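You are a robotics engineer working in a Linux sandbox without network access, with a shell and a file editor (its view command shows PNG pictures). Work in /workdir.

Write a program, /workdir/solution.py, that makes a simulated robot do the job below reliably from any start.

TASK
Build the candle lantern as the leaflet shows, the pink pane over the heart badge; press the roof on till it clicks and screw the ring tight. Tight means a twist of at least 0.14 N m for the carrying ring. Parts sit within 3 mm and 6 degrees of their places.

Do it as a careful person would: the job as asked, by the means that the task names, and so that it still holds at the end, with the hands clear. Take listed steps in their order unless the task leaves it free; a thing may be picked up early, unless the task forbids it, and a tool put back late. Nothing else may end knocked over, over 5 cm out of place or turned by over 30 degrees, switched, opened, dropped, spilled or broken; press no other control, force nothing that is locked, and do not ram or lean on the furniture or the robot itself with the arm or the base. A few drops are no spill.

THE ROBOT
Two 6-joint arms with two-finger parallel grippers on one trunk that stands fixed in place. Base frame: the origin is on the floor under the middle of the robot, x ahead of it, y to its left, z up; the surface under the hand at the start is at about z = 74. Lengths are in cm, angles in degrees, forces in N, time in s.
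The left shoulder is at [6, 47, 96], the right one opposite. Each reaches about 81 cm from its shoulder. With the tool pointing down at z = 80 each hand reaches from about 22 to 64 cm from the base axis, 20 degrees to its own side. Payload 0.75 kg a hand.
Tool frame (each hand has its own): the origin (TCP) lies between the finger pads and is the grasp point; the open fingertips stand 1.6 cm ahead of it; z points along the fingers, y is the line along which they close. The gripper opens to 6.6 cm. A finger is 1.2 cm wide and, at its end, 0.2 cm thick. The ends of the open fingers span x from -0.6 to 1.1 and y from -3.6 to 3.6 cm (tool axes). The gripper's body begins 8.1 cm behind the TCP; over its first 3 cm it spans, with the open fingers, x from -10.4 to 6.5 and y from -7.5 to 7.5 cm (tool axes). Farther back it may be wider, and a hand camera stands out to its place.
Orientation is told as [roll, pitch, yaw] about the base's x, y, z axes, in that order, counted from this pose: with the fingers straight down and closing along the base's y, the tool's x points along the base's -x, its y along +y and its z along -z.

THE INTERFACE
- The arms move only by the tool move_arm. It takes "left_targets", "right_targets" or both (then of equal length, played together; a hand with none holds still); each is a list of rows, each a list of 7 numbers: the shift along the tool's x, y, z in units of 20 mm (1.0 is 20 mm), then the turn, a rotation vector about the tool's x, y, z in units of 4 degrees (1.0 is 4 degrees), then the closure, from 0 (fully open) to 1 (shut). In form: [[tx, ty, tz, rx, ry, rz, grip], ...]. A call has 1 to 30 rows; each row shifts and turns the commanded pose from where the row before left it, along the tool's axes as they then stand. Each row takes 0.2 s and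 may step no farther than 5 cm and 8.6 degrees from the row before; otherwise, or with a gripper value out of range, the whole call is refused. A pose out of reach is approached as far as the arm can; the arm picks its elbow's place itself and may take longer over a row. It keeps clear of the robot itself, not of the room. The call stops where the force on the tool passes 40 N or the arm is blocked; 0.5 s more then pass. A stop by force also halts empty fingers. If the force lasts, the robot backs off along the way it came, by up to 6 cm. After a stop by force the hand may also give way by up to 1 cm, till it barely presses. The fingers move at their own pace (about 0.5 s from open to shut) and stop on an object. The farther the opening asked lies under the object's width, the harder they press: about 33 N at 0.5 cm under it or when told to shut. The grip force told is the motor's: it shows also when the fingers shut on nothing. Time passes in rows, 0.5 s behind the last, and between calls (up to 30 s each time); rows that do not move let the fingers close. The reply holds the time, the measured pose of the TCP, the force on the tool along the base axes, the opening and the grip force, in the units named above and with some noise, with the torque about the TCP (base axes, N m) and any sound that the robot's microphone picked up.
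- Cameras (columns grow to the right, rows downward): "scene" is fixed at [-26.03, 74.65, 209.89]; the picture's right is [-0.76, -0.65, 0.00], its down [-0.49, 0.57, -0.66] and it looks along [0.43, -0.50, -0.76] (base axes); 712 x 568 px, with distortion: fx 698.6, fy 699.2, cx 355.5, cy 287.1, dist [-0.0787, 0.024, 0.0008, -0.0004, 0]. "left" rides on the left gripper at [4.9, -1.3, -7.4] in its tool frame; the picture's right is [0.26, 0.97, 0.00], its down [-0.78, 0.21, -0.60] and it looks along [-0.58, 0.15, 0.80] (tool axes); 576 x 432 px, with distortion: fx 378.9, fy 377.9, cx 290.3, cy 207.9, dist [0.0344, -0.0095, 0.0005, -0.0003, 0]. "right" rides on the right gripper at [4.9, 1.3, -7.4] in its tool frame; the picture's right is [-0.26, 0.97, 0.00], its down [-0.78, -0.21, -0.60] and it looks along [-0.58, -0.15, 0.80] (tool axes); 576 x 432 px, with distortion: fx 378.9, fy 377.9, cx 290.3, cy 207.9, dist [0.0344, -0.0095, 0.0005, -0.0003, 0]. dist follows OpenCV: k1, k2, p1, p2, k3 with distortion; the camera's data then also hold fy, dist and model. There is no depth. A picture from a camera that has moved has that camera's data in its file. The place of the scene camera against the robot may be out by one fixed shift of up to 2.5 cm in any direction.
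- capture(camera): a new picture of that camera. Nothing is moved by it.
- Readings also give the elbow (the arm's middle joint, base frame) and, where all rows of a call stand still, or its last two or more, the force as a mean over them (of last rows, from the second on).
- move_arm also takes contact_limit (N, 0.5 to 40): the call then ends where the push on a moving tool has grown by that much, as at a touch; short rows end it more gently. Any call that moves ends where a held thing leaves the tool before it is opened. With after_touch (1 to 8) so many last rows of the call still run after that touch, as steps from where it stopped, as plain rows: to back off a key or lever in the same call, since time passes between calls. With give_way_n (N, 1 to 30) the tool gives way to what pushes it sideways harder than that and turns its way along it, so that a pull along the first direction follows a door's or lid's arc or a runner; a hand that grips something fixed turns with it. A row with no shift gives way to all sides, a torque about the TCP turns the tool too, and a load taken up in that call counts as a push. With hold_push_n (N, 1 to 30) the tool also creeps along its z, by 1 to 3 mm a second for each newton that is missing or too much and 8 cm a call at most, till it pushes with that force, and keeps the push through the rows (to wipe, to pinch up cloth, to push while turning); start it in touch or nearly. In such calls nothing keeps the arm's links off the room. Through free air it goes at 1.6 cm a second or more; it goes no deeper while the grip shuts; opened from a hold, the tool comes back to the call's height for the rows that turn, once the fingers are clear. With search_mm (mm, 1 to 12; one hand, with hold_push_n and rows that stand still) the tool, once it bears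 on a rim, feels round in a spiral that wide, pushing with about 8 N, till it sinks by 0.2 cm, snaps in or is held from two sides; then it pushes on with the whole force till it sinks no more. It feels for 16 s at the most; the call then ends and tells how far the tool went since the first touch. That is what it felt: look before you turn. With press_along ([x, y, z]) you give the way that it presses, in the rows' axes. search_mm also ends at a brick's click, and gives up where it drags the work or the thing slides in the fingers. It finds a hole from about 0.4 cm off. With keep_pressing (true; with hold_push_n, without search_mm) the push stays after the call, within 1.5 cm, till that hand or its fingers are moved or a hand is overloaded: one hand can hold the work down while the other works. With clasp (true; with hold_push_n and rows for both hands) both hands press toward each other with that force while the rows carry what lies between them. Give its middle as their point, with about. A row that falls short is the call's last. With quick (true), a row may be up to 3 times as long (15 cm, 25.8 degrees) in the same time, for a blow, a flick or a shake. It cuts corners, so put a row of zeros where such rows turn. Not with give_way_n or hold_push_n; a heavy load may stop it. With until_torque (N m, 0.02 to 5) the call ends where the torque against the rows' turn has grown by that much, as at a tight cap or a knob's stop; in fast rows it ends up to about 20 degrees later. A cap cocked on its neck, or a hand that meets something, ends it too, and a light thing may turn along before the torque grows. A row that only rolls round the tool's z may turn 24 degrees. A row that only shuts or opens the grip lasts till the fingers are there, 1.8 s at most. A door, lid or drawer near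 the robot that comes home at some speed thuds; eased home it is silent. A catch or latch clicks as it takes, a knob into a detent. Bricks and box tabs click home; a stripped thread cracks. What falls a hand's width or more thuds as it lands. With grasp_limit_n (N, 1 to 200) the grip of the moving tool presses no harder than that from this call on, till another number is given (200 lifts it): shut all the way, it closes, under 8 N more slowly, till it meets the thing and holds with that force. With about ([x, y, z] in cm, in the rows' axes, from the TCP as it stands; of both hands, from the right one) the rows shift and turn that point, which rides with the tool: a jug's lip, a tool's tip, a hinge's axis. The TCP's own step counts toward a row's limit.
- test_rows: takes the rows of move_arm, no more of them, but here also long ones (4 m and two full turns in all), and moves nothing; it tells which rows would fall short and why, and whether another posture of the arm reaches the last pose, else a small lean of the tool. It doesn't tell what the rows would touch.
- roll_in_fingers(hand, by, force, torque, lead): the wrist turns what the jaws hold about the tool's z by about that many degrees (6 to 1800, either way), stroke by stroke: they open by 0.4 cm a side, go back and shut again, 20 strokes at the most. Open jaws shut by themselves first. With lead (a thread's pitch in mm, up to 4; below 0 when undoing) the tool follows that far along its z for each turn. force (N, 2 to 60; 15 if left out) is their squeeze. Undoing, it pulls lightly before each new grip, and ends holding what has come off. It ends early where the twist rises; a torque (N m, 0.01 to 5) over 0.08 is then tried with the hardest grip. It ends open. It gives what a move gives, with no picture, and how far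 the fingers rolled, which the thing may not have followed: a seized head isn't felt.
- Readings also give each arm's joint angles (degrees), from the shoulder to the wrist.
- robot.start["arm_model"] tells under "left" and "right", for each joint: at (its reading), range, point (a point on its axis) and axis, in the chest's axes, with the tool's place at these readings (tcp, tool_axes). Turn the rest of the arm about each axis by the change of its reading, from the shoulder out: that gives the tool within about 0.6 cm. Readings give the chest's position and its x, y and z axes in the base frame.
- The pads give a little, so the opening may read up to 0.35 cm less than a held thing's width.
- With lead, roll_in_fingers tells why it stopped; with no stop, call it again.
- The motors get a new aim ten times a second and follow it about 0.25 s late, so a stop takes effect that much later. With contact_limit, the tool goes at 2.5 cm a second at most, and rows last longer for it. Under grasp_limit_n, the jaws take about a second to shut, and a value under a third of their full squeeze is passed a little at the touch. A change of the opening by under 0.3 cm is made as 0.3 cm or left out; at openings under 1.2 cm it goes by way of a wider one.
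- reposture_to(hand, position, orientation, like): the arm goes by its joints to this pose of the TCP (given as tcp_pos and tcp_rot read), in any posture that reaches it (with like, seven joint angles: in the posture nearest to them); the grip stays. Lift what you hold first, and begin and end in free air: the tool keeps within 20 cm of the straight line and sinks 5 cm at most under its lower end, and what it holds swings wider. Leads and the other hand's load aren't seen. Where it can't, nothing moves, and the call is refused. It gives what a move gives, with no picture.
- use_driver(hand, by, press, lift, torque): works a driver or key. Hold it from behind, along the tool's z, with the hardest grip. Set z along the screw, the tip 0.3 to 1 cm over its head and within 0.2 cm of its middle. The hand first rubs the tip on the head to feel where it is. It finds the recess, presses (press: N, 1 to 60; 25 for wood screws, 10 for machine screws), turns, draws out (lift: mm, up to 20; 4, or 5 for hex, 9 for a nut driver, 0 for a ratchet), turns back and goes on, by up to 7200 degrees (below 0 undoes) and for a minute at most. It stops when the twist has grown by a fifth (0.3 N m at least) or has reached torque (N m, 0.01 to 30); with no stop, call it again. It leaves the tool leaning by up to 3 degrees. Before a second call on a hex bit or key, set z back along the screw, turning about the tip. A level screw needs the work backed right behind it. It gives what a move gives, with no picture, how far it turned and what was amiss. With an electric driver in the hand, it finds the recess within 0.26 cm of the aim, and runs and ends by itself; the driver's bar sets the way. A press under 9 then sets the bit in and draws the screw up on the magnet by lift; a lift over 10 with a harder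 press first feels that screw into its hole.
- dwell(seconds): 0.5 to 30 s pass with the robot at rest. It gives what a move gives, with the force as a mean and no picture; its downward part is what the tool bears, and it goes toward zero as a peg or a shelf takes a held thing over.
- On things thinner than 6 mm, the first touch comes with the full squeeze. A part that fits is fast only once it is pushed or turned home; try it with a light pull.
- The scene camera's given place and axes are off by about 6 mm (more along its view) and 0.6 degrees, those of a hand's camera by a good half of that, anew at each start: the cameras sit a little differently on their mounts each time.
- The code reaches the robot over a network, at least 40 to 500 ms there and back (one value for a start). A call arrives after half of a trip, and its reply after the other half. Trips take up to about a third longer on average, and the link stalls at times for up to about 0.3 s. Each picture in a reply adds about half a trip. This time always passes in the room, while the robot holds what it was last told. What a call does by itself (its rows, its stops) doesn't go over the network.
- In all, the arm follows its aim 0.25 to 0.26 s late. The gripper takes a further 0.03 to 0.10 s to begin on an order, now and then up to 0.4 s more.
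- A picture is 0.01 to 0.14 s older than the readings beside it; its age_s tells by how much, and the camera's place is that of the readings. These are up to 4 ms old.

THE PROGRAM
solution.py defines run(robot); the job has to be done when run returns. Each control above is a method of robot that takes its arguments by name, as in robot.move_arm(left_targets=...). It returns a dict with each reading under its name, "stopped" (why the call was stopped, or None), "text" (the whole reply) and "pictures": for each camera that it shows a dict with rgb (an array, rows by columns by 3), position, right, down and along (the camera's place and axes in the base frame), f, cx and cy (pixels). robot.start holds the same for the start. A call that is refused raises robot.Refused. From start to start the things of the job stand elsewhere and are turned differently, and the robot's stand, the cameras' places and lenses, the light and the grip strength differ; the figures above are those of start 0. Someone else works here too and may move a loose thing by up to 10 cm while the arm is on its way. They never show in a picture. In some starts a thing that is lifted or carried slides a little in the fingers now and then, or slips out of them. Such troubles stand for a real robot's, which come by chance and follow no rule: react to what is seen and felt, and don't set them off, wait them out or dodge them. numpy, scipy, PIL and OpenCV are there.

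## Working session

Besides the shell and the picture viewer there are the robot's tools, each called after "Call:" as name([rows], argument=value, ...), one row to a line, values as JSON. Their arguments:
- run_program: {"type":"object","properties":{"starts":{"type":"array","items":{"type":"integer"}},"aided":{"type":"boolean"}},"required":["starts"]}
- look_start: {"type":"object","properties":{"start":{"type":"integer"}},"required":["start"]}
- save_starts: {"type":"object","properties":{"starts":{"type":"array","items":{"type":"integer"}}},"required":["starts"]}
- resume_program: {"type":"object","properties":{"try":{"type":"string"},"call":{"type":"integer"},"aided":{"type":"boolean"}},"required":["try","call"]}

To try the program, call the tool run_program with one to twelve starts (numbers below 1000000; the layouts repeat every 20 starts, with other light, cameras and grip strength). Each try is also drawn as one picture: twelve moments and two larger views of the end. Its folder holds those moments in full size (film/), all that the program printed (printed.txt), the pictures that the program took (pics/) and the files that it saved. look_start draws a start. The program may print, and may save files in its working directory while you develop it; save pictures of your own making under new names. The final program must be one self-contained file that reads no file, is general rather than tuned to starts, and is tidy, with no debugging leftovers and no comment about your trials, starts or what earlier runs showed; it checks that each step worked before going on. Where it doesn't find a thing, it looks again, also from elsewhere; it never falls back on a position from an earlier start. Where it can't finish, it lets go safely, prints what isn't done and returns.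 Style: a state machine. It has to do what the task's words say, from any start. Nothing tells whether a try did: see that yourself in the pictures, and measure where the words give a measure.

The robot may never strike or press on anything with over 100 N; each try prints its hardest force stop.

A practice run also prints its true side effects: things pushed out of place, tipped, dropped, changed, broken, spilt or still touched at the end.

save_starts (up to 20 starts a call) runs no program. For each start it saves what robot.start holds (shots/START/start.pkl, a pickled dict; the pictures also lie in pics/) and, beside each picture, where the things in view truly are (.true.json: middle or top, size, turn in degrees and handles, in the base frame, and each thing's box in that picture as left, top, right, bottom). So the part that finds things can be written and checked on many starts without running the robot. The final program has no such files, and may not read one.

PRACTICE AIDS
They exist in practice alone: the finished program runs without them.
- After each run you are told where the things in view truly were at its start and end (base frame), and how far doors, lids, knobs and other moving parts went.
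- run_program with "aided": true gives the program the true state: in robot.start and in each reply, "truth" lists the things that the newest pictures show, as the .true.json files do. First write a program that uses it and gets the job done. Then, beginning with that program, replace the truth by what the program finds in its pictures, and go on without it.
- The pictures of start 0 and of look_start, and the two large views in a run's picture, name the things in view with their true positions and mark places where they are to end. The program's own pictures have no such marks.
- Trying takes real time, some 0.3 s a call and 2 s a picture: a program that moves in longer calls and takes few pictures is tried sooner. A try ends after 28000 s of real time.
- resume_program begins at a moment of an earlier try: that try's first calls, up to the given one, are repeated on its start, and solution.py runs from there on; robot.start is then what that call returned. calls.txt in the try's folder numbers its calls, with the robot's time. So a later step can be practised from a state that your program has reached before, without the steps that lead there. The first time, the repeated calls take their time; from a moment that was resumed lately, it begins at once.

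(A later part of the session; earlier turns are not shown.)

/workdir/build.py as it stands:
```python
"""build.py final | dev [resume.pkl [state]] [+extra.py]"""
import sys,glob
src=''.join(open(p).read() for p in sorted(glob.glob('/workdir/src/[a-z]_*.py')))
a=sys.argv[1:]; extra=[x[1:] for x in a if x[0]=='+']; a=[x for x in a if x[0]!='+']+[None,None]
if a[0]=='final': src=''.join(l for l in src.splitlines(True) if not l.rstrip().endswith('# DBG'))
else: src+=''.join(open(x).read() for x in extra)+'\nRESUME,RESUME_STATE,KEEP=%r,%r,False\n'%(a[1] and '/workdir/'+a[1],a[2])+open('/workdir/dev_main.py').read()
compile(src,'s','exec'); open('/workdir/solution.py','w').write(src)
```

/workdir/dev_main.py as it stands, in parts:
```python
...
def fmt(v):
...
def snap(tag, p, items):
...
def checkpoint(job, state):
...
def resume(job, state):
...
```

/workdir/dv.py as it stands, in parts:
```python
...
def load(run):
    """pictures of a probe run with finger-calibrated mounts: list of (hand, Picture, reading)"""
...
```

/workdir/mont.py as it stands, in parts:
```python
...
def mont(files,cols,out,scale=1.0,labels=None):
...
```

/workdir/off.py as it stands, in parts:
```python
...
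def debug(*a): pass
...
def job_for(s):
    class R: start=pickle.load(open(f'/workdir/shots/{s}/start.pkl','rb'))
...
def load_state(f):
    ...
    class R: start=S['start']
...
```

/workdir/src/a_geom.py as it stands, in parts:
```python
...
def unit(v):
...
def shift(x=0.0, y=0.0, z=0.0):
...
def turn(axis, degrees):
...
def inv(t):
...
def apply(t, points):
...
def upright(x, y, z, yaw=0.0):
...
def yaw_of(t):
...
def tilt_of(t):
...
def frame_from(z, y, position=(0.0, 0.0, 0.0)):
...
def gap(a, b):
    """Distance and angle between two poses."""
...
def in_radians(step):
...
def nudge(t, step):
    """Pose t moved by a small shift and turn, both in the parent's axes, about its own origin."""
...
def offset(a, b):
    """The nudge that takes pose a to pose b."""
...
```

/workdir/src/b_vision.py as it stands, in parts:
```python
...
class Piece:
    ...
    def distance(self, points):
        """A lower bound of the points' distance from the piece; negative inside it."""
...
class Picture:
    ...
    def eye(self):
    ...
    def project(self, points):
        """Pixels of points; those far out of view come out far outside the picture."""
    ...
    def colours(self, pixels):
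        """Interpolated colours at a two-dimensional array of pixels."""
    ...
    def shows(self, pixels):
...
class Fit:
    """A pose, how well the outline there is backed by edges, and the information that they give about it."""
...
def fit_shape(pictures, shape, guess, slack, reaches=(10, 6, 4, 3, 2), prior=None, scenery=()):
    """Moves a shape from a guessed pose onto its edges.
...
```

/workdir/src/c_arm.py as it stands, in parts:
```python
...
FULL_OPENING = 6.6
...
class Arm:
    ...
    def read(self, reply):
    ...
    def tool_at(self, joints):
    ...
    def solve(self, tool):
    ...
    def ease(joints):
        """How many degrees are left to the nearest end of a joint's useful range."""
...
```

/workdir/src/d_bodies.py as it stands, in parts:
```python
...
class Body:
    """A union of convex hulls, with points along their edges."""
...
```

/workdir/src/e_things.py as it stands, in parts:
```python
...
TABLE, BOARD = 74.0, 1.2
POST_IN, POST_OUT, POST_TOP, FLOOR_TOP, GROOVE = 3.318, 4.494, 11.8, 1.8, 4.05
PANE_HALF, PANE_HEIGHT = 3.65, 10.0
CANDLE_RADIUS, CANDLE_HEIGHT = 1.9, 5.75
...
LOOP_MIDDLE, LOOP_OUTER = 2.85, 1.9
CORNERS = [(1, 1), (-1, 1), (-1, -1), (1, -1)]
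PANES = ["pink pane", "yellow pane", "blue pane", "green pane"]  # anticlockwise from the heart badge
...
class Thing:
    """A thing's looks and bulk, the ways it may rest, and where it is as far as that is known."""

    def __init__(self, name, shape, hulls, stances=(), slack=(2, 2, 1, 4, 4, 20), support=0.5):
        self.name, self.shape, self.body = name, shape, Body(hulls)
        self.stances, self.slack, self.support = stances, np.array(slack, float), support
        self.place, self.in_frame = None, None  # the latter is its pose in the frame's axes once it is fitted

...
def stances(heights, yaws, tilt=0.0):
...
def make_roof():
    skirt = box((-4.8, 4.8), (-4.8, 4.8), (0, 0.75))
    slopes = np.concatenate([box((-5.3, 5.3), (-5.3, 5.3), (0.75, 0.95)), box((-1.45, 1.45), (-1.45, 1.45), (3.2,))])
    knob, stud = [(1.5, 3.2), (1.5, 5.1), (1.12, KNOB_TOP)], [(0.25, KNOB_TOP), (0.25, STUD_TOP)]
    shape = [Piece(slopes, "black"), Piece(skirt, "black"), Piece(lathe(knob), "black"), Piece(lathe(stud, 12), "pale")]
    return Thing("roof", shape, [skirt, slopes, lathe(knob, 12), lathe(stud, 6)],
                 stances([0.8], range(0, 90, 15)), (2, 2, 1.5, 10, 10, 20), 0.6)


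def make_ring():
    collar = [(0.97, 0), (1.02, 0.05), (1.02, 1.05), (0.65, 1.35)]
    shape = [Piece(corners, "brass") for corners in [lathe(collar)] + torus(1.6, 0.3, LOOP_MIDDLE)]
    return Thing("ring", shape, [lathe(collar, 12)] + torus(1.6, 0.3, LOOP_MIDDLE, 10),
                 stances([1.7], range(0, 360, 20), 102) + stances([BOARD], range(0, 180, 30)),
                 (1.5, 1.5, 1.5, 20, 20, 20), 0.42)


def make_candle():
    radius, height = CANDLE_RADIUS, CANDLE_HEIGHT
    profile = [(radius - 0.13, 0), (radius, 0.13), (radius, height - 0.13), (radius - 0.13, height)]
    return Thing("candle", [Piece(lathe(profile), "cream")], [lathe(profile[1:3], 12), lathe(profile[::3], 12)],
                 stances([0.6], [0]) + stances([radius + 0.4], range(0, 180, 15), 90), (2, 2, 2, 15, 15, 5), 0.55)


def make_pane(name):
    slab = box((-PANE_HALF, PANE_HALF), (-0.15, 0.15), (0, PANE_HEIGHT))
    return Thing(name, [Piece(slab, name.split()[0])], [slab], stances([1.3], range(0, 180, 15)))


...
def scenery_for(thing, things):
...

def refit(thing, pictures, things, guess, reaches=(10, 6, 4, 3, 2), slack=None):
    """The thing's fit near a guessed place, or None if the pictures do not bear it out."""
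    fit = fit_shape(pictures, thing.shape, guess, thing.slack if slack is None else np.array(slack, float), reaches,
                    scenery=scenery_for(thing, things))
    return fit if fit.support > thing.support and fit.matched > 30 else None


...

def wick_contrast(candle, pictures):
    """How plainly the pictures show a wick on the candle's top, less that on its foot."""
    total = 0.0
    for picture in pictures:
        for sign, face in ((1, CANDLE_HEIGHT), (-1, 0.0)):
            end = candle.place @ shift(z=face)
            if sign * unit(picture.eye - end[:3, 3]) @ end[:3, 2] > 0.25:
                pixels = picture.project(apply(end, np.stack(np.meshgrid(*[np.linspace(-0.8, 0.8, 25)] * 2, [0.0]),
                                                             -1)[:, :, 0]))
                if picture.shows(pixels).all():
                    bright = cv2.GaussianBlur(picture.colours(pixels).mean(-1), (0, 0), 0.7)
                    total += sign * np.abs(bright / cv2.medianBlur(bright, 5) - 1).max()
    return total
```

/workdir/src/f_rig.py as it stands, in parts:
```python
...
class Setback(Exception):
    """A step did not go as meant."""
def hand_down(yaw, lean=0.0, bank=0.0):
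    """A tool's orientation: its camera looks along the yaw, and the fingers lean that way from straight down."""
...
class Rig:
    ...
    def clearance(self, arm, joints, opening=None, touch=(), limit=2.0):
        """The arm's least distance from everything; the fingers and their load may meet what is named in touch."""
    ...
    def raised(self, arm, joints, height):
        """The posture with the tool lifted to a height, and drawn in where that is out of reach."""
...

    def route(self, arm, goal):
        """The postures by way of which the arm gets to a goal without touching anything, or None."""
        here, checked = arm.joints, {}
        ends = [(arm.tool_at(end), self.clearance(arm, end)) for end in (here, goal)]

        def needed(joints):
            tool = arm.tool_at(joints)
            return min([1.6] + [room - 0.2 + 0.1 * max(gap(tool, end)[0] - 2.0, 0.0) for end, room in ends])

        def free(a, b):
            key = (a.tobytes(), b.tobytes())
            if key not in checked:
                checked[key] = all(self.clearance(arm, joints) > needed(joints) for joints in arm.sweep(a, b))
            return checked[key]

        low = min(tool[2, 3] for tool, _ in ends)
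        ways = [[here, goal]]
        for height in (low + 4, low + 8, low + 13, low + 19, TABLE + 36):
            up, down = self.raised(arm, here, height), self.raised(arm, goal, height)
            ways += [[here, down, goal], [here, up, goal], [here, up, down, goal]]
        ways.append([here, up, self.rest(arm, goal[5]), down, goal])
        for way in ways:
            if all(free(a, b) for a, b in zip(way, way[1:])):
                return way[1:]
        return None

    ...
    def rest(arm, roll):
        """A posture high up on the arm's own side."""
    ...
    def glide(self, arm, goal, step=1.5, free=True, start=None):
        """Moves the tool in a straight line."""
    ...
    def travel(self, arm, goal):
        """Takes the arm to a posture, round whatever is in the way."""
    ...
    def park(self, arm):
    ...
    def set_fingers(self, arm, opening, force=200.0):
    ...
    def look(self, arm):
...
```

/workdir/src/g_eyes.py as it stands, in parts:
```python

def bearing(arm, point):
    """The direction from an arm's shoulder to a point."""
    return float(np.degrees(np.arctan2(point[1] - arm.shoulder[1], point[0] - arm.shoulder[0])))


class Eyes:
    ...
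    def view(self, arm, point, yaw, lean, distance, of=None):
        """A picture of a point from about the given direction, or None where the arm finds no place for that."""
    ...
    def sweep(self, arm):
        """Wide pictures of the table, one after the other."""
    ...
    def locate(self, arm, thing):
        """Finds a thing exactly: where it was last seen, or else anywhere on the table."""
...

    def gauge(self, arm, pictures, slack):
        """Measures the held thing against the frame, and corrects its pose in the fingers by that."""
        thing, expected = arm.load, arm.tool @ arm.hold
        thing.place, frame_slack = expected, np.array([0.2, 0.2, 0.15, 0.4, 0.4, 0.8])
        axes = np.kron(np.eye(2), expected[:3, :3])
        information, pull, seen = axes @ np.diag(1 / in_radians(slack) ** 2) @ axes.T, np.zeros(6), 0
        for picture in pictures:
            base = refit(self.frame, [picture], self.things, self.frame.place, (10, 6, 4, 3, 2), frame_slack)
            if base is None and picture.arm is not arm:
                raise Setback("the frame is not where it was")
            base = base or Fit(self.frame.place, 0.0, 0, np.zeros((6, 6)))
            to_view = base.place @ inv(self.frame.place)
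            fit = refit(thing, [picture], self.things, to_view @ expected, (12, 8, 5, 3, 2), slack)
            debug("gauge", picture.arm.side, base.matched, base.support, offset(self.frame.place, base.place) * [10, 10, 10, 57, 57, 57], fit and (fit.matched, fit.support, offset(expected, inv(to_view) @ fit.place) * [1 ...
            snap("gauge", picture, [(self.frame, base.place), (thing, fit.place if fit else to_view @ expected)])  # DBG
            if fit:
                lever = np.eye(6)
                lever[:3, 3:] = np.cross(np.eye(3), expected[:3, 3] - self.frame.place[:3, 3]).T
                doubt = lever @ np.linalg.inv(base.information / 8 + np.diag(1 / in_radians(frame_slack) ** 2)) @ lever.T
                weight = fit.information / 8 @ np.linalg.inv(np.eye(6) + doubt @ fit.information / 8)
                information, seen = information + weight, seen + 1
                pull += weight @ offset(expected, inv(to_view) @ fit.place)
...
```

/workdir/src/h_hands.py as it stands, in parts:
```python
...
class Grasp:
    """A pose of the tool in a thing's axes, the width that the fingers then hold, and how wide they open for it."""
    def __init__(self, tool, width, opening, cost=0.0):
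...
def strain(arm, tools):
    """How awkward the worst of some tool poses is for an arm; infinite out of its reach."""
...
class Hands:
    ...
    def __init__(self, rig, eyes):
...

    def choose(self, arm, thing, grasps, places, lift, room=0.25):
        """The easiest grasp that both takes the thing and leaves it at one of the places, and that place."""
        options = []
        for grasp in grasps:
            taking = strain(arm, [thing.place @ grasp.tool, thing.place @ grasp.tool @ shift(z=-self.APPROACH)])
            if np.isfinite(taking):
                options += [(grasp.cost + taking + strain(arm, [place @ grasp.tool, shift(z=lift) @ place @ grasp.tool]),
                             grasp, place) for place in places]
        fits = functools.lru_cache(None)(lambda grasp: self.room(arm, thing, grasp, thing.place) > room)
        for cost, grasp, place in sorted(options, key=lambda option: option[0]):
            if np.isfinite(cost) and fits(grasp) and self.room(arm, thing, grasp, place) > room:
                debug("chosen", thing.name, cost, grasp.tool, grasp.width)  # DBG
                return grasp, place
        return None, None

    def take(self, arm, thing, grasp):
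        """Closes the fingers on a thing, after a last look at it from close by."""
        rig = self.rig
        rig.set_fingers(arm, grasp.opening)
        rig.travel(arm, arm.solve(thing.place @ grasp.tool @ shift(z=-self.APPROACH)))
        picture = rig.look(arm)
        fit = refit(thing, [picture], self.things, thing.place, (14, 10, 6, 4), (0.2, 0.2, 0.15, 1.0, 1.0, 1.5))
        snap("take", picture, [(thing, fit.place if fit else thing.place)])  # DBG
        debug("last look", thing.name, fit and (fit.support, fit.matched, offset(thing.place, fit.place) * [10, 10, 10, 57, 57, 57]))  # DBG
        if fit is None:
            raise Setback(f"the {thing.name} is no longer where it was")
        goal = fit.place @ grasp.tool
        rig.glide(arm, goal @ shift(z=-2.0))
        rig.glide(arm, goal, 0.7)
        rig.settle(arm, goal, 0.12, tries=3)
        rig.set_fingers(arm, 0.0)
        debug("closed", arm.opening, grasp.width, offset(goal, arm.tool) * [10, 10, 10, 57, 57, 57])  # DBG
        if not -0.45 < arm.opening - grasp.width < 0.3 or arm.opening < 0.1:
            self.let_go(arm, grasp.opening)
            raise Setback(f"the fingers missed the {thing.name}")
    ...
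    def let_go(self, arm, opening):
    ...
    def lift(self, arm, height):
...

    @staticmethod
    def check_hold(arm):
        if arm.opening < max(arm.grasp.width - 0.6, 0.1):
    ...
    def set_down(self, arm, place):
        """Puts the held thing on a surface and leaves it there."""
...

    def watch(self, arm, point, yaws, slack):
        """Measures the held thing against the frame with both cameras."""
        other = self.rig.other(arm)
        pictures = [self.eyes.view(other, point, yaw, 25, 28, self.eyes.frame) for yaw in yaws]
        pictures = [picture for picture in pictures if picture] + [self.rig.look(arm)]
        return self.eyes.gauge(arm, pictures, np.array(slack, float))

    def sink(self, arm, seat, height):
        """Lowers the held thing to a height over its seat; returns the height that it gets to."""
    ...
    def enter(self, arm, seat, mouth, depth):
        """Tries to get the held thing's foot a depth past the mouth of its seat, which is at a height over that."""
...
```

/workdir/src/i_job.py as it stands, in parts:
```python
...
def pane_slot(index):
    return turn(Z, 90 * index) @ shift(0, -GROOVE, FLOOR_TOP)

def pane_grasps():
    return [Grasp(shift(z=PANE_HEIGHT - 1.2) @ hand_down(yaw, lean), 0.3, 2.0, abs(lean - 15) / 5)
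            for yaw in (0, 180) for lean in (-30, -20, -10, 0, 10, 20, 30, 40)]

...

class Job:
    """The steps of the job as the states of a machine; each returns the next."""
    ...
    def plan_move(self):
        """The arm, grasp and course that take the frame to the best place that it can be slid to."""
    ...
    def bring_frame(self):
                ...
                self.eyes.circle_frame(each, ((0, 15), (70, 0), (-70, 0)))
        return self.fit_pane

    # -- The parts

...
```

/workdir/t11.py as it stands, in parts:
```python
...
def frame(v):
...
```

```bash
cd /workdir && python - <<'E'
s=open('src/f_rig.py').read()
a=s.index('    def route(self, arm, goal):'); b=s.index('    @staticmethod\n    def rest(')
s=s[:a]+'''    def exits(self, arm, joints, low):
        """Ways out of a posture into free air, each a list of postures."""
        backed = arm.solve(arm.tool_at(joints) @ shift(z=-6.0))
        starts = [[]] + ([[backed]] if arm.ease(backed) > 0 and abs(backed[5] - joints[5]) < 90 else [])
        heights = [height for height in (low + 4, low + 8, low + 13, low + 19, TABLE + 36)]
        return starts + [start + [self.raised(arm, ([joints] + start)[-1], height)] for start in starts
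                         for height in heights if height > arm.tool_at(([joints] + start)[-1])[2, 3] + 1.0]

    def route(self, arm, goal):
        """The postures by way of which the arm gets to a goal without touching anything, or None."""
        here, checked = arm.joints, {}
        ends = [(arm.tool_at(end), self.clearance(arm, end)) for end in (here, goal)]

        def needed(joints, room):
            tool = arm.tool_at(joints)
            return min([room] + [has - 0.2 + 0.06 * room * max(gap(tool, end)[0] - 2.0, 0.0) for end, has in ends])

        def free(a, b, room):
            key = (a.tobytes(), b.tobytes(), room)
            if key not in checked:
                checked[key] = all(self.clearance(arm, joints) > needed(joints, room) for joints in arm.sweep(a, b))
            return checked[key]

        def effort(way):
            return sum(15.0 + np.abs(b - a).max() + 2 * gap(arm.tool_at(a), arm.tool_at(b))[0]
                       for a, b in zip(way, way[1:]))

        low = min(tool[2, 3] for tool, _ in ends)
        outs, ins = self.exits(arm, here, low), self.exits(arm, goal, low)
        for room in (1.6, 0.7):
            if free(here, goal, room):
                return [goal]
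            leaving, coming = ([way for way in ([end] + way for way in ways)
                                if all(free(a, b, room) for a, b in zip(way, way[1:]))]
                               for end, ways in ((here, outs), (goal, ins)))
            for middle in ([], [self.rest(arm, (here[5] + goal[5]) / 2)]):
                for way in sorted((out + middle + back[::-1] for out in leaving for back in coming), key=effort):
                    if all(free(a, b, room) for a, b in zip(way, way[1:])):
                        return way[1:]
        return None

'''+s[b:]
s=s.replace("heights = [height for height in (low + 4, low + 8, low + 13, low + 19, TABLE + 36)]","heights = (low + 4, low + 8, low + 13, low + 19, TABLE + 36)")
open('src/f_rig.py','w').write(s)

s=open('src/e_things.py').read()
s=s.replace('''    def __init__(self, name, shape, hulls, stances=(), slack=(2, 2, 1, 4, 4, 20), support=0.5):
        self.name, self.shape, self.body = name, shape, Body(hulls)
''','''    def __init__(self, name, shape, hulls, stances=(), slack=(2, 2, 1, 4, 4, 20), support=0.5, symmetry=1):
        self.name, self.shape, self.body = name, shape, Body(hulls)
        self.from_above = shape  # what of it can be relied on in a last look before it is taken
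        self.twins = [turn(Z, 360 * k / symmetry) for k in range(symmetry)]
''')
s=s.replace("(2, 2, 1.5, 10, 10, 20), 0.6)","(2, 2, 1.5, 10, 10, 20), 0.6, 4)").replace("20, 20, 20), 0.42)","20, 20, 20), 0.42, 2)").replace("(2, 2, 2, 15, 15, 5), 0.55)","(2, 2, 2, 15, 15, 5),\n                 0.55, 24)")
s=s.replace('''    return Thing(name, [Piece(slab, name.split()[0])], [slab], stances([1.3], range(0, 180, 15)))
''','''    pane = Thing(name, [Piece(slab, name.split()[0])], [slab], stances([1.3], range(0, 180, 15)), symmetry=2)
    pane.from_above = [Piece(slab * (1, 1, 0.002) + (0, 0, 0.998 * PANE_HEIGHT), name.split()[0])]
    return pane
''')
s=s.replace('''def refit(thing, pictures, things, guess, reaches=(10, 6, 4, 3, 2), slack=None):
    """The thing's fit near a guessed place, or None if the pictures do not bear it out."""
    fit = fit_shape(pictures, thing.shape, guess, thing.slack if slack is None else np.array(slack, float), reaches,
                    scenery=scenery_for(thing, things))
''','''def refit(thing, pictures, things, guess, reaches=(10, 6, 4, 3, 2), slack=None, shape=None):
    """The thing's fit near a guessed place, or None if the pictures do not bear it out."""
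    fit = fit_shape(pictures, shape or thing.shape, guess, np.array(thing.slack if slack is None else slack, float),
                    reaches, scenery=scenery_for(thing, things))
''')
open('src/e_things.py','w').write(s)

s=open('src/g_eyes.py').read()
a=s.index('    def gauge(')
s=s[:a]+'''    def gauge(self, arm, base, pictures, slack):
        """Measures the held thing against a base thing, and corrects its pose in the fingers by that."""
        thing, expected = arm.load, arm.tool @ arm.hold
        thing.place, base_slack = expected, np.array([0.25, 0.25, 0.15, 0.4, 0.4, 1.0])
        axes, lever = np.kron(np.eye(2), expected[:3, :3]), np.eye(6)
        lever[:3, 3:] = np.cross(expected[:3, 3] - base.place[:3, 3], np.eye(3))
        information, pull, anchored, seen = axes @ np.diag(1 / in_radians(slack) ** 2) @ axes.T, np.zeros(6), 0, 0
        for picture in pictures:
            anchor = refit(base, [picture], self.things, base.place, (10, 6, 4, 3, 2), base_slack)
            if anchor is None and picture.arm is not arm:
                debug("gauge no base")  # DBG
                snap("nobase", picture, [(base, base.place), (thing, expected)])  # DBG
                continue
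            anchored += picture.arm is not arm
            anchor = anchor or Fit(base.place, 0.0, 0, np.zeros((6, 6)))
            to_view = anchor.place @ inv(base.place)
            fit = refit(thing, [picture], self.things, to_view @ expected, (12, 8, 5, 3, 2), slack)
            debug("gauge", picture.arm.side, anchor.matched, anchor.support, offset(base.place, anchor.place) * [10, 10, 10, 57, 57, 57], fit and (fit.matched, fit.support, offset(expected, inv(to_view) @ fit.place) * [10, 10, 10, 57, 57, 57]))  # DBG
            snap("gauge", picture, [(base, anchor.place), (thing, fit.place if fit else to_view @ expected)])  # DBG
            if fit:
                doubt = lever @ np.linalg.inv(anchor.information / 4 + np.diag(in_radians(base_slack) ** -2)) @ lever.T
                weight = fit.information / 4 @ np.linalg.inv(np.eye(6) + doubt @ fit.information / 4)
                information, seen = information + weight, seen + 1
                pull += weight @ offset(expected, inv(to_view) @ fit.place)
        if not anchored:
            raise Setback(f"the {base.name} is not where it was")
        if not seen:
            raise Setback(f"the {thing.name} is not seen in the fingers")
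        step = np.linalg.solve(information, pull)
        debug("gauged", step * [10, 10, 10, 57, 57, 57], np.sqrt(np.diag(np.linalg.inv(information))) * [10, 10, 10, 57, 57, 57])  # DBG
        thing.place = nudge(expected, step)
        arm.hold = inv(arm.tool) @ thing.place
        return step

    def find_wick(self, arm, candle):
        """Turns the axes of a lying candle so that z points to its wick and y is level."""
        pictures = []
        for turned in (0, 35, -35):
            for sign in (1, -1):
                axis = sign * candle.place[:3, 2]
                picture = self.view(arm, candle.middle + 3.1 * axis, heading(-axis) + turned, 15, 18, candle)
                pictures += [picture] if picture else []
                fit = refit(candle, pictures[-1:], self.things, candle.place) if picture else None
                if picture and not fit:
                    raise Setback("the candle is no longer where it was")
                contrast = wick_contrast(fit.place, picture) if fit else 0.0
                debug("wick", sign, contrast)  # DBG
                if fit: snap("wick", picture, [(candle, fit.place)])  # DBG
                if abs(contrast) > 0.07:
                    axis = np.sign(contrast) * candle.place[:3, 2]
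                    candle.place = frame_from(axis, np.cross(Z, axis), candle.middle - axis * CANDLE_HEIGHT / 2)
                    return
        raise Setback("the candle's wick is not in sight")
'''
s=s.replace('''def bearing(arm, point):
    """The direction from an arm's shoulder to a point."""
    return float(np.degrees(np.arctan2(point[1] - arm.shoulder[1], point[0] - arm.shoulder[0])))
''','''def heading(direction):
    return float(np.degrees(np.arctan2(direction[1], direction[0])))


def bearing(arm, point):
    return heading(point - arm.shoulder)
''')
open('src/g_eyes.py','w').write(s)

s=open('src/e_things.py').read()
a=s.index('def wick_contrast')
s=s[:a]+'''def wick_contrast(place, picture):
    """How plainly a picture shows a wick on the top of a candle at a place; negative if that is on its foot."""
    patch = np.stack(np.meshgrid(*[np.linspace(-0.8, 0.8, 25)] * 2, [0.0]), -1)[:, :, 0]
    for sign, end in ((1, place @ shift(z=CANDLE_HEIGHT)), (-1, place)):
        pixels = picture.project(apply(end, patch))
        if sign * unit(picture.eye - end[:3, 3]) @ end[:3, 2] > 0.25 and picture.shows(pixels).all():
            bright = cv2.GaussianBlur(picture.colours(pixels).mean(-1), (0, 0), 0.7)
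            return sign * float(np.abs(bright / cv2.medianBlur(bright, 5) - 1).max())
    return 0.0
'''
open('src/e_things.py','w').write(s)

s=open('src/h_hands.py').read()
a=s.index('    def choose('); b=s.index('    def take(')
s=s[:a]+'''    def choose(self, arm, thing, grasps, places, lift, room=0.25):
        """The easiest grasp that both takes the thing and leaves it at one of the places, and that place.

        The thing's axes are turned to those of its twin that the grasp is meant for.
        """
        options = []
        for grasp in grasps:
            starts = [(start, grasp.cost + 30 * abs((start @ grasp.tool)[2, 1])
                       + strain(arm, [start @ grasp.tool, start @ grasp.tool @ shift(z=-self.APPROACH)]))
                      for start in (thing.place @ twin for twin in thing.twins)]
            starts = [(cost, start) for start, cost in starts if np.isfinite(cost)]
            if starts:
                ends = [(strain(arm, [place @ grasp.tool, shift(z=lift) @ place @ grasp.tool]), place) for place in places]
                ends = [(cost, place) for cost, place in ends if np.isfinite(cost)]
                if ends:
                    options.append((min(cost for cost, _ in starts) + min(cost for cost, _ in ends), grasp, starts, ends))
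        best = (np.inf, None, None, None)
        for bound, grasp, starts, ends in sorted(options, key=lambda option: option[0]):
            if bound >= best[0]:
                break
            picks = []
            for side in (starts, ends):
                picks += itertools.islice(((cost, place) for cost, place in sorted(side, key=lambda pair: pair[0])
                                           if self.room(arm, thing, grasp, place) > room), 1)
                if not picks:
                    break
            if len(picks) == 2 and picks[0][0] + picks[1][0] < best[0]:
                best = (picks[0][0] + picks[1][0], grasp, picks[0][1], picks[1][1])
        if best[1]:
            thing.place = best[2]
            debug("chosen", thing.name, best[0], best[2] @ best[1].tool, best[3] @ best[1].tool, best[1].width)  # DBG
        return best[1], best[3]

'''+s[b:]
s=s.replace("(0.2, 0.2, 0.15, 1.0, 1.0, 1.5))","(0.2, 0.2, 0.1, 0.7, 0.7, 1.5),\n                    thing.from_above)")
s=s.replace('''    def watch(self, arm, point, yaws, slack):
        """Measures the held thing against the frame with both cameras."""
        other = self.rig.other(arm)
        pictures = [self.eyes.view(other, point, yaw, 25, 28, self.eyes.frame) for yaw in yaws]
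        pictures = [picture for picture in pictures if picture] + [self.rig.look(arm)]
        return self.eyes.gauge(arm, pictures, np.array(slack, float))
''','''    def watch(self, arm, base, point, turns, distance, slack):
        """Measures the held thing against a base thing, with the other hand looking at a point from two sides."""
        other = self.rig.other(arm)
        pictures = [self.eyes.view(other, point, bearing(other, point) - np.sign(other.shoulder[1]) * turned, 25, distance,
                                   base) for turned in turns]
        if arm.load.from_above is arm.load.shape:
            pictures.append(self.rig.look(arm))
        return self.eyes.gauge(arm, base, [picture for picture in pictures if picture], np.array(slack, float))
''')
open('src/h_hands.py','w').write(s)

s=open('src/i_job.py').read()
s=s.replace('''    return turn(Z, 90 * index) @ shift(0, -GROOVE, FLOOR_TOP)''','''    return turn(Z, 90 * index) @ shift(0, -GROOVE, PANE_SEAT)''')
s=s.replace('''[Grasp(shift(z=PANE_HEIGHT - 1.2) @ hand_down(yaw, lean), 0.3, 2.0, abs(lean - 15) / 5)
            for yaw in (0, 180) for lean in (-30, -20, -10, 0, 10, 20, 30, 40)]''','''[Grasp(shift(z=PANE_HEIGHT - 1.2) @ hand_down(0, lean), 0.3, 2.0, abs(lean) / 5)
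            for lean in (-30, -20, -10, 0, 10, 20, 30, 38, 45)]''')
s=s.replace('''class Job:''','''def candle_grasps():
    return [Grasp(shift(z=CANDLE_HEIGHT - 0.7) @ hand_down(0), 2 * CANDLE_RADIUS, 5.6)]


def raising_candle_grasps():
    return [Grasp(shift(z=3.4) @ hand_down(0, lean) @ shift(z=-0.3), 2 * CANDLE_RADIUS, 5.8, abs(abs(lean) - 45) / 3)
            for lean in (-55, -50, -45, -40, 40, 45, 50, 55)]


def moving_candle_grasps():
    return [Grasp(shift(z=CANDLE_HEIGHT / 2) @ hand_down(0, lean) @ shift(z=-0.4), 2 * CANDLE_RADIUS, opening,
                  abs(abs(lean) - 90) / 3 - opening) for lean in (-110, -90, -70, 70, 90, 110) for opening in (5.8, 4.8)]


def roof_grasps():
    return [Grasp(shift(z=4.3) @ hand_down(yaw, lean) @ shift(z=-0.8), 3.0, 5.0, abs(lean) / 3)
            for yaw in (0, 45) for lean in (0, 12, 24)]


def ring_grasps():
    return [Grasp(shift(z=LOOP_MIDDLE + 0.5) @ hand_down(90), 2 * LOOP_OUTER, 5.4)]


def raising_ring_grasps():
    return [Grasp(shift(z=LOOP_MIDDLE) @ hand_down(90, lean) @ shift(z=-1.15), 2 * LOOP_OUTER, 5.4)
            for lean in (-62, -57, -52, -47, 47, 52, 57, 62)]


def moving_ring_grasps():
    """Grasps square to the loop: across it, across the collar, or with one finger inside the loop."""
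    flat, grasps = shift(z=LOOP_MIDDLE) @ turn(X, -90), []
    for lean in (0, -12, 12, -25, 25):
        for yaw in (90, 270):
            grasps += [Grasp(flat @ hand_down(yaw + turned, lean) @ shift(z=-1.25), 2 * LOOP_OUTER, 5.2,
                             abs(lean) / 5 + abs(turned) / 10) for turned in (0, -25, 25, -45, 45)]
            grasps += [Grasp(shift(z=0.5) @ turn(Z, roll) @ turn(X, -90) @ hand_down(yaw, lean) @ shift(z=-1.05), 2.04, 3.4,
                             2 + abs(lean) / 5) for roll in (0, -15, 15, -30, 30)]
            grasps += [Grasp(flat @ turn(Z, turned) @ shift(x=1.6 * side) @ hand_down(yaw, lean) @ shift(z=-1.3), 0.6, 1.8,
                             15 + abs(lean) / 5) for turned in (0, -40, 40) for side in (1, -1)]
    return grasps


class Job:''')
a=s.index('        return self.fit_pane\n\n    # -- The parts')
s=s[:a]+'''        return self.find_candle

    # -- Standing lying parts up

    def board_places(self, thing, stances):
        """Free places on the roof's board for a thing in some stances."""
        board, places = self.things["roof board"], []
        others = [other for other in self.things.values() if other.place is not None and other not in (thing, board)]
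        for x, y in ((0, 0), (-5, -8), (5, 8), (-5, -2), (5, 2), (0, -9), (0, 9), (-1, -4), (1, 4), (5.5, -2), (-5.5, 2)):
            spot = shift(*apply(board.place, (x, y, 0))[:2], TABLE + BOARD)
            if all(other.body.distance(apply(inv(other.place), apply(spot, [Z, 3 * Z])), 5.0) > 4.5 for other in others):
                places += [spot @ turn(Z, yaw) @ stance for yaw in range(0, 360, 30) for stance in stances]
        return places

    def raise_part(self, thing, raising, moving, standing, lying):
        """Stands a lying thing up on the board or, where the hand cannot get at it for that, lays it there."""
        arm, hands = self.right, self.hands
        grasp, place = hands.choose(arm, thing, raising, self.board_places(thing, standing), 3.0, 0.05)
        if grasp is None:
            grasp, place = hands.choose(arm, thing, moving, self.board_places(thing, lying), 3.0, 0.05)
        if grasp is None:
            raise Setback(f"the {thing.name} lies where the hand cannot take it")
        hands.take(arm, thing, grasp)
        hands.lift(arm, 5.0)
        hands.set_down(arm, place)

    # -- The parts

    def seats(self, thing, seat):
        return [self.frame.place @ seat @ twin for twin in thing.twins]

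    def fetch(self, arm, thing, grasps, seats, mouth):
        """Takes a part and brings it over its seat."""
        grasp, seat = self.hands.choose(arm, thing, grasps, seats, mouth + 1.0)
        if grasp is None:
            raise Setback(f"the {thing.name} is out of reach")
        self.hands.take(arm, thing, grasp)
        self.hands.lift(arm, 3.5)
        self.rig.travel(arm, arm.solve(shift(z=mouth + 1.2) @ seat @ inv(arm.hold)))
        return seat

    def leave(self, arm, thing, seat):
        self.hands.let_go(arm, arm.grasp.opening)
        thing.place, thing.in_frame = seat, inv(self.frame.place) @ seat
        self.rig.park(self.rig.other(arm))

    def find_candle(self):
        arm, candle = self.right, self.things["candle"]
        self.rig.set_fingers(arm, FULL_OPENING)
        self.eyes.locate(arm, candle)
        if abs(candle.place[2, 2]) > 0.9:
            return self.fit_candle
        self.eyes.find_wick(arm, candle)
        self.raise_part(candle, raising_candle_grasps(), moving_candle_grasps(), [np.eye(4)],
                        [shift(z=CANDLE_RADIUS) @ turn(Y, 90) @ shift(z=-CANDLE_HEIGHT / 2)])
        return self.find_candle

    def fit_candle(self):
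        arm, candle, hands = self.right, self.things["candle"], self.hands
        candle.place = upright(*candle.middle[:2], candle.place[2, 3])
        seat = self.fetch(arm, candle, candle_grasps(), self.seats(candle, shift(z=CANDLE_SEAT))[::6], POST_TOP - CANDLE_SEAT)
        hands.watch(arm, self.frame, apply(seat, 8.0 * Z), (-35, 25), 28, (0.4, 0.4, 0.4, 3.0, 3.0, 1.0))
        self.rig.glide(arm, shift(z=POST_TOP - CANDLE_SEAT) @ seat @ inv(arm.hold))
        self.rig.glide(arm, shift(z=2.0) @ seat @ inv(arm.hold), 1.0)
        debug("in", hands.enter(arm, seat, 0.8, 1.0))  # DBG
        debug("seated", hands.sink(arm, seat, -0.5))  # DBG
        self.leave(arm, candle, seat)
        self.rig.glide(arm, shift(z=4.0) @ arm.tool)
        return self.fit_pane

    def fit_pane(self):
        index = next(k for k, name in enumerate(PANES) if self.things[name].in_frame is None)
        arm, pane, hands, mouth = self.left, self.things[PANES[index]], self.hands, POST_TOP - PANE_SEAT
        self.rig.park(self.right)
        self.rig.set_fingers(self.right, FULL_OPENING)
        self.rig.set_fingers(arm, FULL_OPENING)
        self.eyes.locate(arm, pane)
        seat = self.fetch(arm, pane, pane_grasps(), self.seats(pane, pane_slot(index)), mouth)
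        for _ in range(3):
            hands.watch(arm, self.frame, apply(seat, 9.0 * Z), (-40, 20), 28, (0.4, 0.2, 0.4, 1.0, 4.0, 1.0))
            if hands.enter(arm, seat, mouth, 0.8):
                break
        else:
            raise Setback(f"the {pane.name} does not go into its grooves")
        self.rig.glide(arm, shift(z=1.0) @ seat @ inv(arm.hold), 0.8, free=False)
        debug("seated", hands.sink(arm, seat, -0.4))  # DBG
        self.leave(arm, pane, seat)
        return self.fit_pane if index < 3 else self.fit_roof

    def fit_roof(self):
        arm, roof, hands = self.right, self.things["roof"], self.hands
        self.rig.park(self.left)
        self.rig.set_fingers(self.left, FULL_OPENING)
        self.eyes.locate(arm, roof)
        self.seat = self.fetch(arm, roof, roof_grasps(), self.seats(roof, shift(z=ROOF_SEAT)), 2.0)
        hands.watch(arm, self.frame, apply(self.seat, -1.0 * Z), (-35, 25), 28, (0.4, 0.4, 0.4, 4.0, 4.0, 4.0))
        return self.press_roof

    def press_roof(self):
        return None


def run(robot):
    job = Job(robot)
    state = job.survey
    state = resume(job, state)  # DBG
    while state:
        checkpoint(job, state)  # DBG
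        state = state()
'''
open('src/i_job.py','w').write(s)
s=open('src/e_things.py').read()
s=s.replace("CORNERS =","CANDLE_SEAT, PANE_SEAT, ROOF_SEAT = 1.8, 1.6, 11.05  # heights in the frame\nCORNERS =",1)
open('src/e_things.py','w').write(s)
E
python - <<'E'
import numpy as np
r=np.array([1.,2,3]);w=np.array([.1,.2,-.3]); print(np.cross(r,np.eye(3))@w,np.cross(w,r))
E
cat > p2.py <<'E'
from off import *
for s in range(20):
    job=job_for(s); job.eyes.table_edge=25; p=job.plan_move(); job.frame.place=p[2][-1]; H=job.hands; R=job.right; o='%d'%s; t0=time.time()
    c=job.things['candle']
    if c.place is not None and tilt_of(c.place)>45:
        for yaw in range(0,360,45):
            ax=apply(turn(Z,yaw),X); c.place=frame_from(ax,np.cross(Z,ax),c.middle-ax*CANDLE_HEIGHT/2)
            g,pl=H.choose(R,c,raising_candle_grasps(),job.board_places(c,[np.eye(4)]),3.,.05)
            if g: o+=' R'
            else: o+=' m' if H.choose(R,c,moving_candle_grasps(),job.board_places(c,[shift(z=CANDLE_RADIUS) @ turn(Y, 90) @ shift(z=-CANDLE_HEIGHT / 2)]),3.,.05)[0] else ' -'
    elif c.place is not None: o+=' candle %s'%bool(H.choose(R,c,candle_grasps(),job.seats(c,shift(z=CANDLE_SEAT))[::6],11.)[0])
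    c.place=None; r=job.things['roof']
    if r.place is not None:
        r.place=upright(*r.middle[:2],75.2,yaw_of(r.place)); g,pl=H.choose(R,r,roof_grasps(),job.seats(r,shift(z=ROOF_SEAT)),3.); o+=' roof %s'%(g and '%.0f'%(180-tilt_of(g.tool))); r.place=pl
    print(o,'%.1fs'%(time.time()-t0),flush=True)
E
python p2.py; python build.py dev
```

```text
[ 1.2 -0.6  0. ] [ 1.2 -0.6  0. ]
0 candle True roof 0 0.0s
1 candle True roof 0 0.0s
2 m m m m R m R R roof 0 1.1s
3 candle True roof 12 0.0s
4 candle True roof 12 0.0s
5 candle True roof 0 0.0s
6 R R R R m m R R roof 0 0.8s
7 candle True roof 12 0.0s
8 m m m m R m R R roof 0 1.7s
9 - - - - - - - - roof 0 0.4s
10 R R R R m m R R roof 0 0.8s
11 candle True roof 12 0.0s
12 candle True roof 0 0.0s
13 candle True roof 0 0.0s
14 m m m m m m R m roof 0 1.8s
15 R R R R m R R R roof 0 0.6s
16 m m m m m m R R roof 0 1.5s
17 candle True roof 0 0.0s
18 - - - - - - - - roof 0 0.4s
19 candle True roof 0 0.0s
```

Call:
run_program(starts=[0,10,13,6])

```text
start 0: the program ran to its end; ended at 145 s after 59 calls; force stops 0; side effects: none; picture: runs/011_start0/film.png
truly, at the start (base frame, cm): lantern frame middle [36.9, 5.3, 79.9], turned -138.0 degrees; cream lantern candle middle [30.0, -27.0, 78.1], turned -127.0 degrees; pink pane middle [45.1, 24.0, 80.3], turned -76.0 degrees; yellow pane middle [35.4, 21.6, 80.3], turned -76.0 degrees; blue pane middle [50.0, 25.2, 80.3], turned -76.0 degrees; green pane middle [40.3, 22.8, 80.3], turned -76.0 degrees; lantern roof middle [47.1, -24.9, 78.1], turned -158.0 degrees; carrying ring middle [41.0, -12.3, 75.9], turned 157.0 degrees; roof board middle [38.1, -17.2, 75.0], turned -71.0 degrees; pane board middle [42.7, 23.4, 75.5], turned -76.0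 degrees
truly, at the end (base frame, cm): lantern frame middle [33.2, 3.9, 79.9], turned -130.0 degrees; cream lantern candle middle [30.0, -27.0, 78.1], turned -127.0 degrees; pink pane middle [45.1, 24.0, 80.3], turned -76.0 degrees; yellow pane middle [35.4, 21.6, 80.3], turned -76.0 degrees; blue pane middle [50.0, 25.2, 80.3], turned -76.0 degrees; green pane middle [40.3, 22.8, 80.3], turned -76.0 degrees; lantern roof middle [47.1, -24.9, 78.1], turned -158.0 degrees; carrying ring middle [41.0, -12.3, 75.9], turned 157.0 degrees; pane board middle [42.7, 23.4, 75.5], turned -76.0 degrees; roof board middle [38.1, -17.2, 75.0], turned -71.0 degrees
ck (most recent call last):
  File "solution.py", line 1815, in run
    try: run_job(ROBOT)
         ~~~~~~~^^^^^^^
  File "solution.py", line 1740, in run
    state = state()
  File "solution.py", line 1631, in bring_frame
    self.eyes.circle_frame(each, ((0, 15), (70, 0), (-70, 0)))
    ~~~~~~~~~~~~~~~~~~~~~~^^^^^^^^^^^^^^^^^^^^^^^^^^^^^^^^^^^^
  File "solution.py", line 1234, in circle_frame
    raise Setback("the frame is not where it was")
<run_path>.Setback: the frame is not where it was

calls 59 t 145

start 10: the program ran to its end; ended at 193 s after 76 calls; force stops 0; side effects: none; picture: runs/011_start10/film.png
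truly, at the start (base frame, cm): lantern frame middle [54.6, -10.5, 79.9], turned -32.0 degrees; cream lantern candle middle [30.9, -42.2, 75.9], turned 145.0 degrees; pink pane middle [49.6, 13.1, 80.3], turned -108.0 degrees; yellow pane middle [40.1, 16.2, 80.3], turned -108.0 degrees; blue pane middle [54.4, 11.6, 80.3], turned -108.0 degrees; green pane middle [44.8, 14.6, 80.3], turned -108.0 degrees; lantern roof middle [56.6, -39.1, 78.3], turned 171.0 degrees; carrying ring middle [41.3, -36.6, 76.0], turned -173.0 degrees; pane board middle [47.2, 13.9, 75.5], turned -108.0 degrees; roof board middle [47.3, -33.2, 75.0], turned -110.0 degrees
truly, at the end (base frame, cm): lantern frame middle [33.4, -3.1, 79.9], turned -18.0 degrees; cream lantern candle middle [30.9, -42.2, 75.9], turned 145.0 degrees; pink pane middle [49.6, 13.1, 80.3], turned -108.0 degrees; yellow pane middle [40.1, 16.2, 80.3], turned -108.0 degrees; blue pane middle [54.4, 11.6, 80.3], turned -108.0 degrees; green pane middle [44.8, 14.6, 80.3], turned -108.0 degrees; lantern roof middle [56.6, -39.1, 78.3], turned 171.0 degrees; carrying ring middle [41.3, -36.6, 76.0], turned -173.0 degrees; roof board middle [47.3, -33.2, 75.0], turned -110.0 degrees; brass candle cup middle [47.5, -76.3, 75.6], turned -90.0 degrees; red chime candle middle [53.1, -76.3, 77.8], turned -90.0 degrees; brass candle cup middle [47.5, -80.3, 75.6], turned -90.0 degrees; red chime candle middle [53.1, -80.3, 77.8], turned -90.0 degrees; brass candle cup middle [47.5, -84.3, 75.6], turned -90.0 degrees
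ps(), moving_candle_grasps(), [np.eye(4)],
    ~~~~~~~~~~~~~~~^^^^^^^^^^^^^^^^^^^^^^^^^^^^^^^^^^^^^^^^^^^^^^^^^^^^^^^^^^^^^^^^^^^^^^
                    [shift(z=CANDLE_RADIUS) @ turn(Y, 90) @ shift(z=-CANDLE_HEIGHT / 2)])
                    ^^^^^^^^^^^^^^^^^^^^^^^^^^^^^^^^^^^^^^^^^^^^^^^^^^^^^^^^^^^^^^^^^^^^^
  File "solution.py", line 1653, in raise_part
    raise Setback(f"the {thing.name} lies where the hand cannot take it")
<run_path>.Setback: the candle lies where the hand cannot take it

calls 76 t 192

start 13: the program ran to its end; ended at 146 s after 53 calls; force stops 0; side effects: none; picture: runs/011_start13/film.png
truly, at the start (base frame, cm): lantern frame middle [47.7, 2.7, 79.9], turned 82.0 degrees; cream lantern candle middle [44.4, -12.3, 78.1], turned 131.0 degrees; pink pane middle [47.7, 20.9, 80.3], turned -104.0 degrees; yellow pane middle [38.0, 23.3, 80.3], turned -104.0 degrees; blue pane middle [52.6, 19.7, 80.3], turned -104.0 degrees; green pane middle [42.9, 22.1, 80.3], turned -104.0 degrees; lantern roof middle [46.1, -29.1, 78.2], turned 102.0 degrees; carrying ring middle [53.3, -9.2, 75.3], turned -28.0 degrees; pane board middle [45.3, 21.5, 75.5], turned -104.0 degrees; roof board middle [43.6, -19.9, 75.0], turned -82.0 degrees
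truly, at the end (base frame, cm): lantern frame middle [46.8, -2.6, 79.9], turned 81.0 degrees; cream lantern candle middle [44.4, -12.3, 78.1], turned 131.0 degrees; pink pane middle [47.7, 20.9, 80.3], turned -104.0 degrees; yellow pane middle [38.0, 23.3, 80.3], turned -104.0 degrees; blue pane middle [52.6, 19.7, 80.3], turned -104.0 degrees; green pane middle [42.9, 22.1, 80.3], turned -104.0 degrees; lantern roof middle [46.1, -29.1, 78.2], turned 102.0 degrees; carrying ring middle [53.3, -9.2, 75.3], turned -28.0 degrees; pane board middle [45.3, 21.5, 75.5], turned -104.0 degrees; roof board middle [43.6, -19.9, 75.0], turned -82.0 degrees
:
  File "solution.py", line 1815, in run
    try: run_job(ROBOT)
         ~~~~~~~^^^^^^^
  File "solution.py", line 1740, in run
    state = state()
  File "solution.py", line 1617, in survey
    self.eyes.survey()
    ~~~~~~~~~~~~~~~~^^
  File "solution.py", line 1185, in survey
    self.orient_frame(pictures)
    ~~~~~~~~~~~~~~~~~^^^^^^^^^^
  File "solution.py", line 1252, in orient_frame
    raise Setback("the heart badge is not in sight")
<run_path>.Setback: the heart badge is not in sight

calls 53 t 146

start 6: the program ran to its end; ended at 156 s after 53 calls; force stops 0; side effects: lantern frame is still touched; picture: runs/011_start6/film.png
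truly, at the start (base frame, cm): lantern frame middle [45.8, -1.4, 79.9], turned 99.0 degrees; cream lantern candle middle [35.3, -33.4, 75.9], turned 0.0 degrees; pink pane middle [42.6, 21.5, 80.3], turned -114.0 degrees; yellow pane middle [33.5, 25.7, 80.3], turned -114.0 degrees; blue pane middle [47.1, 19.5, 80.3], turned -114.0 degrees; green pane middle [38.0, 23.6, 80.3], turned -114.0 degrees; lantern roof middle [53.6, -26.8, 78.0], turned 148.0 degrees; carrying ring middle [42.5, -15.1, 75.9], turned 31.0 degrees; pane board middle [40.3, 22.6, 75.5], turned -114.0 degrees; roof board middle [43.7, -19.5, 75.0], turned -89.0 degrees
truly, at the end (base frame, cm): lantern frame middle [33.4, -1.4, 79.9], turned 85.0 degrees; cream lantern candle middle [35.3, -33.4, 75.9], turned 0.0 degrees; pink pane middle [42.6, 21.5, 80.3], turned -114.0 degrees; yellow pane middle [33.5, 25.7, 80.3], turned -114.0 degrees; blue pane middle [47.1, 19.5, 80.3], turned -114.0 degrees; green pane middle [38.0, 23.6, 80.3], turned -114.0 degrees; lantern roof middle [53.6, -26.8, 78.0], turned 148.0 degrees; carrying ring middle [42.5, -15.1, 75.9], turned 31.0 degrees; roof board middle [43.7, -19.5, 75.0], turned -89.0 degrees; pane board middle [40.3, 22.6, 75.5], turned -114.0 degrees
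e "solution.py", line 1740, in run
    state = state()
  File "solution.py", line 1626, in bring_frame
    self.rig.follow(arm, [arm.solve(place @ inv(arm.hold)) for place in course], free=False)
    ~~~~~~~~~~~~~~~^^^^^^^^^^^^^^^^^^^^^^^^^^^^^^^^^^^^^^^^^^^^^^^^^^^^^^^^^^^^^^^^^^^^^^^^^
  File "solution.py", line 998, in follow
    raise Setback(f"the {arm.side} arm was stopped: {stopped}")
<run_path>.Setback: the right arm was stopped: right hand out of reach, approached as far as the arm can

calls 53 t 156
```

```bash
cd /workdir && cat > lg.sh <<'E'
#!/bin/bash
# lg.sh run [from-call] [to-call]
grep -v "^ \|^Trace\|^$" runs/$1/dbg.txt | awk -v a=${2:-0} -v b=${3:-99999} '($1+0>=a && $1+0<=b) || $1 ~ /^</' | cut -c1-${W:-170}
E
chmod +x lg.sh; ./lg.sh 011_start0 38; echo; ./lg.sh 011_start6 36; echo; ./lg.sh 011_start13 20; echo; ./lg.sh 011_start10 64
```

```text
38 92s == STATE bring_frame
38 92s chosen frame 15.59 <37.09 0.06 79.50 y132.5 t145.0> <29.19 -6.39 79.50 y147.5 t145.0> 1.18
38 92s move right <37.33 5.58 74.00 y-137.5 t0.0> <28.00 -1.00 74.00 y-122.5 t0.0> 55.19
41 106s last look frame (0.73 348 [1.0 1.8 -0.0 -0.2 -0.1 0.4])
47 116s closed 1.18 1.18 [-0.5 -0.0 -2.3 -0.2 0.0 0.1]
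54 130s sight right None 4.58 False
56 134s sight right None 4.58 False
58 140s sight right None 4.58 False
59 145s Traceback (most recent call last):
<run_path>.Setback: the frame is not where it was

37 98s sight right (319 0.94) 1.04 True
40 117s sight left (432 0.92) 0.12 True
43 129s sight left (413 0.81) 0.54 True
44 135s == STATE bring_frame
44 135s chosen frame 4.27 <42.23 -5.86 79.50 y9.5 t145.0> <26.74 -4.51 79.50 y-5.5 t145.0> 1.18
44 135s move right <45.44 -1.36 74.00 y99.5 t0.0> <31.00 -1.00 74.00 y84.5 t0.0> 56.41
48 143s last look frame (0.90 334 [-1.2 -0.7 0.1 -0.1 0.7 0.1])
52 151s closed 1.19 1.18 [0.1 0.7 -0.6 0.3 0.5 0.2]
53 156s REPLY move_arm None {'right hand out of reach, approached as far as the arm can': "row 18 (row 18: the arm would meet the robot's body; short by 0.9 cm and 1.0 de
53 156s Traceback (most recent call last):
<run_path>.Setback: the right arm was stopped: right hand out of reach, approached as far as the arm can

20 36s anchor right 246 0.94 2.24
20 36s anchor left 231 0.91 0.94
20 36s anchor right 170 0.94 0.27
20 36s anchor left 139 0.85 2.38
22 47s sight left (375 0.85) 1.29 True
24 50s sight left (322 0.89) 0.23 True
26 55s sight left (283 0.75) 0.29 True
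28 60s sight left (287 0.83) 0.68 True
31 70s sight right (402 0.93) 1.14 True
33 74s sight right (388 0.97) 1.41 True
35 79s sight right (344 0.91) 1.30 True
37 83s sight right (308 0.90) 2.25 True
40 102s sight left None 2.25 False
43 112s sight left None 2.25 False
46 120s sight left None 2.25 False
49 129s sight left None 2.25 False
52 140s sight left None 2.25 False
53 146s Traceback (most recent call last):
<run_path>.Setback: the heart badge is not in sight

64 159s sight left (302 0.80) 0.08 True
65 164s == STATE find_candle
70 174s inspect candle 2 (0.98 257 <29.03 -44.69 75.80 y145.9 t89.4>)
73 183s wick 1 0.01
76 192s wick -1 -0.21
76 192s Traceback (most recent call last):
<run_path>.Setback: the candle lies where the hand cannot take it
```

```bash
cd /workdir && ls runs/011_start0/film | tr '\n' ' '; sed -n 44,56p runs/011_start0/calls.txt | tr '\n' ';'; cat > p2.py <<'E'
from off import *
job=load_state('runs/011_start10/state_65.pkl'); H=job.hands; R=job.right; c=job.things['candle']
for n,t in job.things.items(): print(n,t.place is not None and fmt(t.place),end='; ')
print(len(job.board_places(c,[np.eye(4)])))
ax=-c.place[:3,2]; c.place=frame_from(ax,np.cross(Z,ax),c.middle-ax*CANDLE_HEIGHT/2)
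for g in raising_candle_grasps()+moving_candle_grasps()[::2]: print(R.solve(c.place@g.tool).round(),H.room(R,c,g,c.place))
E
python p2.py; python -c "
from mont import *
import glob
f=sorted(glob.glob('runs/011_start0/film/*'))
mont([cv2.imread(x)[150:480,150:520] for x in f[7:12]+f[-1:]],3,'v/a.png',1.0)"
```

```text
00_0s.png 01_11s.png 02_19s.png 03_30s.png 04_47s.png 05_68s.png 06_76s.png 07_92s.png 08_108s.png 09_121s.png 10_130s.png 11_145s.png 44 111.4 s move_arm;45 112.8 s move_arm;46 114.2 s move_arm;47 115.5 s move_arm;48 119.5 s move_arm;49 120.7 s move_arm;50 122.8 s move_arm;51 124.0 s move_arm;52 126.0 s move_arm;53 130.4 s move_arm;54 130.5 s capture;55 134.2 s move_arm;56 134.3 s capture;frame <33.50 -3.21 74.00 y-18.1 t0.0>; roof <56.50 -39.49 75.21 y-9.2 t0.7>; ring <41.15 13.67 75.08 y14.3 t16.1>; candle <29.00 -44.68 75.98 y142.8 t91.7>; pink pane <49.78 12.77 75.32 y71.9 t0.0>; yellow pane <40.58 15.85 75.56 y71.9 t2.5>; blue pane <54.59 11.24 75.26 y71.6 t0.3>; green pane <45.57 14.14 75.36 y72.0 t3.7>; pane board <47.24 -32.21 74.00 y69.3 t0.0>; roof board <47.18 -33.45 74.08 y69.1 t0.4>; leaflet <65.30 -6.70 74.00 y-88.0 t0.0>; 0
[-18.  95. 107.  77. 143. -39.] -22.871438095999245
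[-22.  93. 110.  77. 137. -37.] -21.54757604164726
[-26.  91. 113.  77. 131. -35.] -20.04518845258508
[-30.  89. 116.  77. 125. -34.] -18.37570940553188
[-27.  29. 155. 102.  48.  -8.] -0.4078278955197874
[-23.  25. 156. 103.  42.  -3.] 0.552282054914059
[-19.  21. 156. 103.  36.   3.] 0.517806087074689
[-15.  18. 155. 100.  30.  10.] 0.4939247725039735
[ 19.  97.  82. -38. 162. 174.] -26.16859659482303
[  10.   99.   89.   11.  172. -127.] -26.597145600393432
[ -4.  98.  98.  76. 160. -50.] -25.78686864941345
[ -1.  12. 151.  68.  15.  57.] 0.5666020887852596
[ 12.  14. 141.  -2.  24. 138.] 0.6680914680604673
[ 21.  23. 130. -16.  46. 157.] 0.44655192387337195
```

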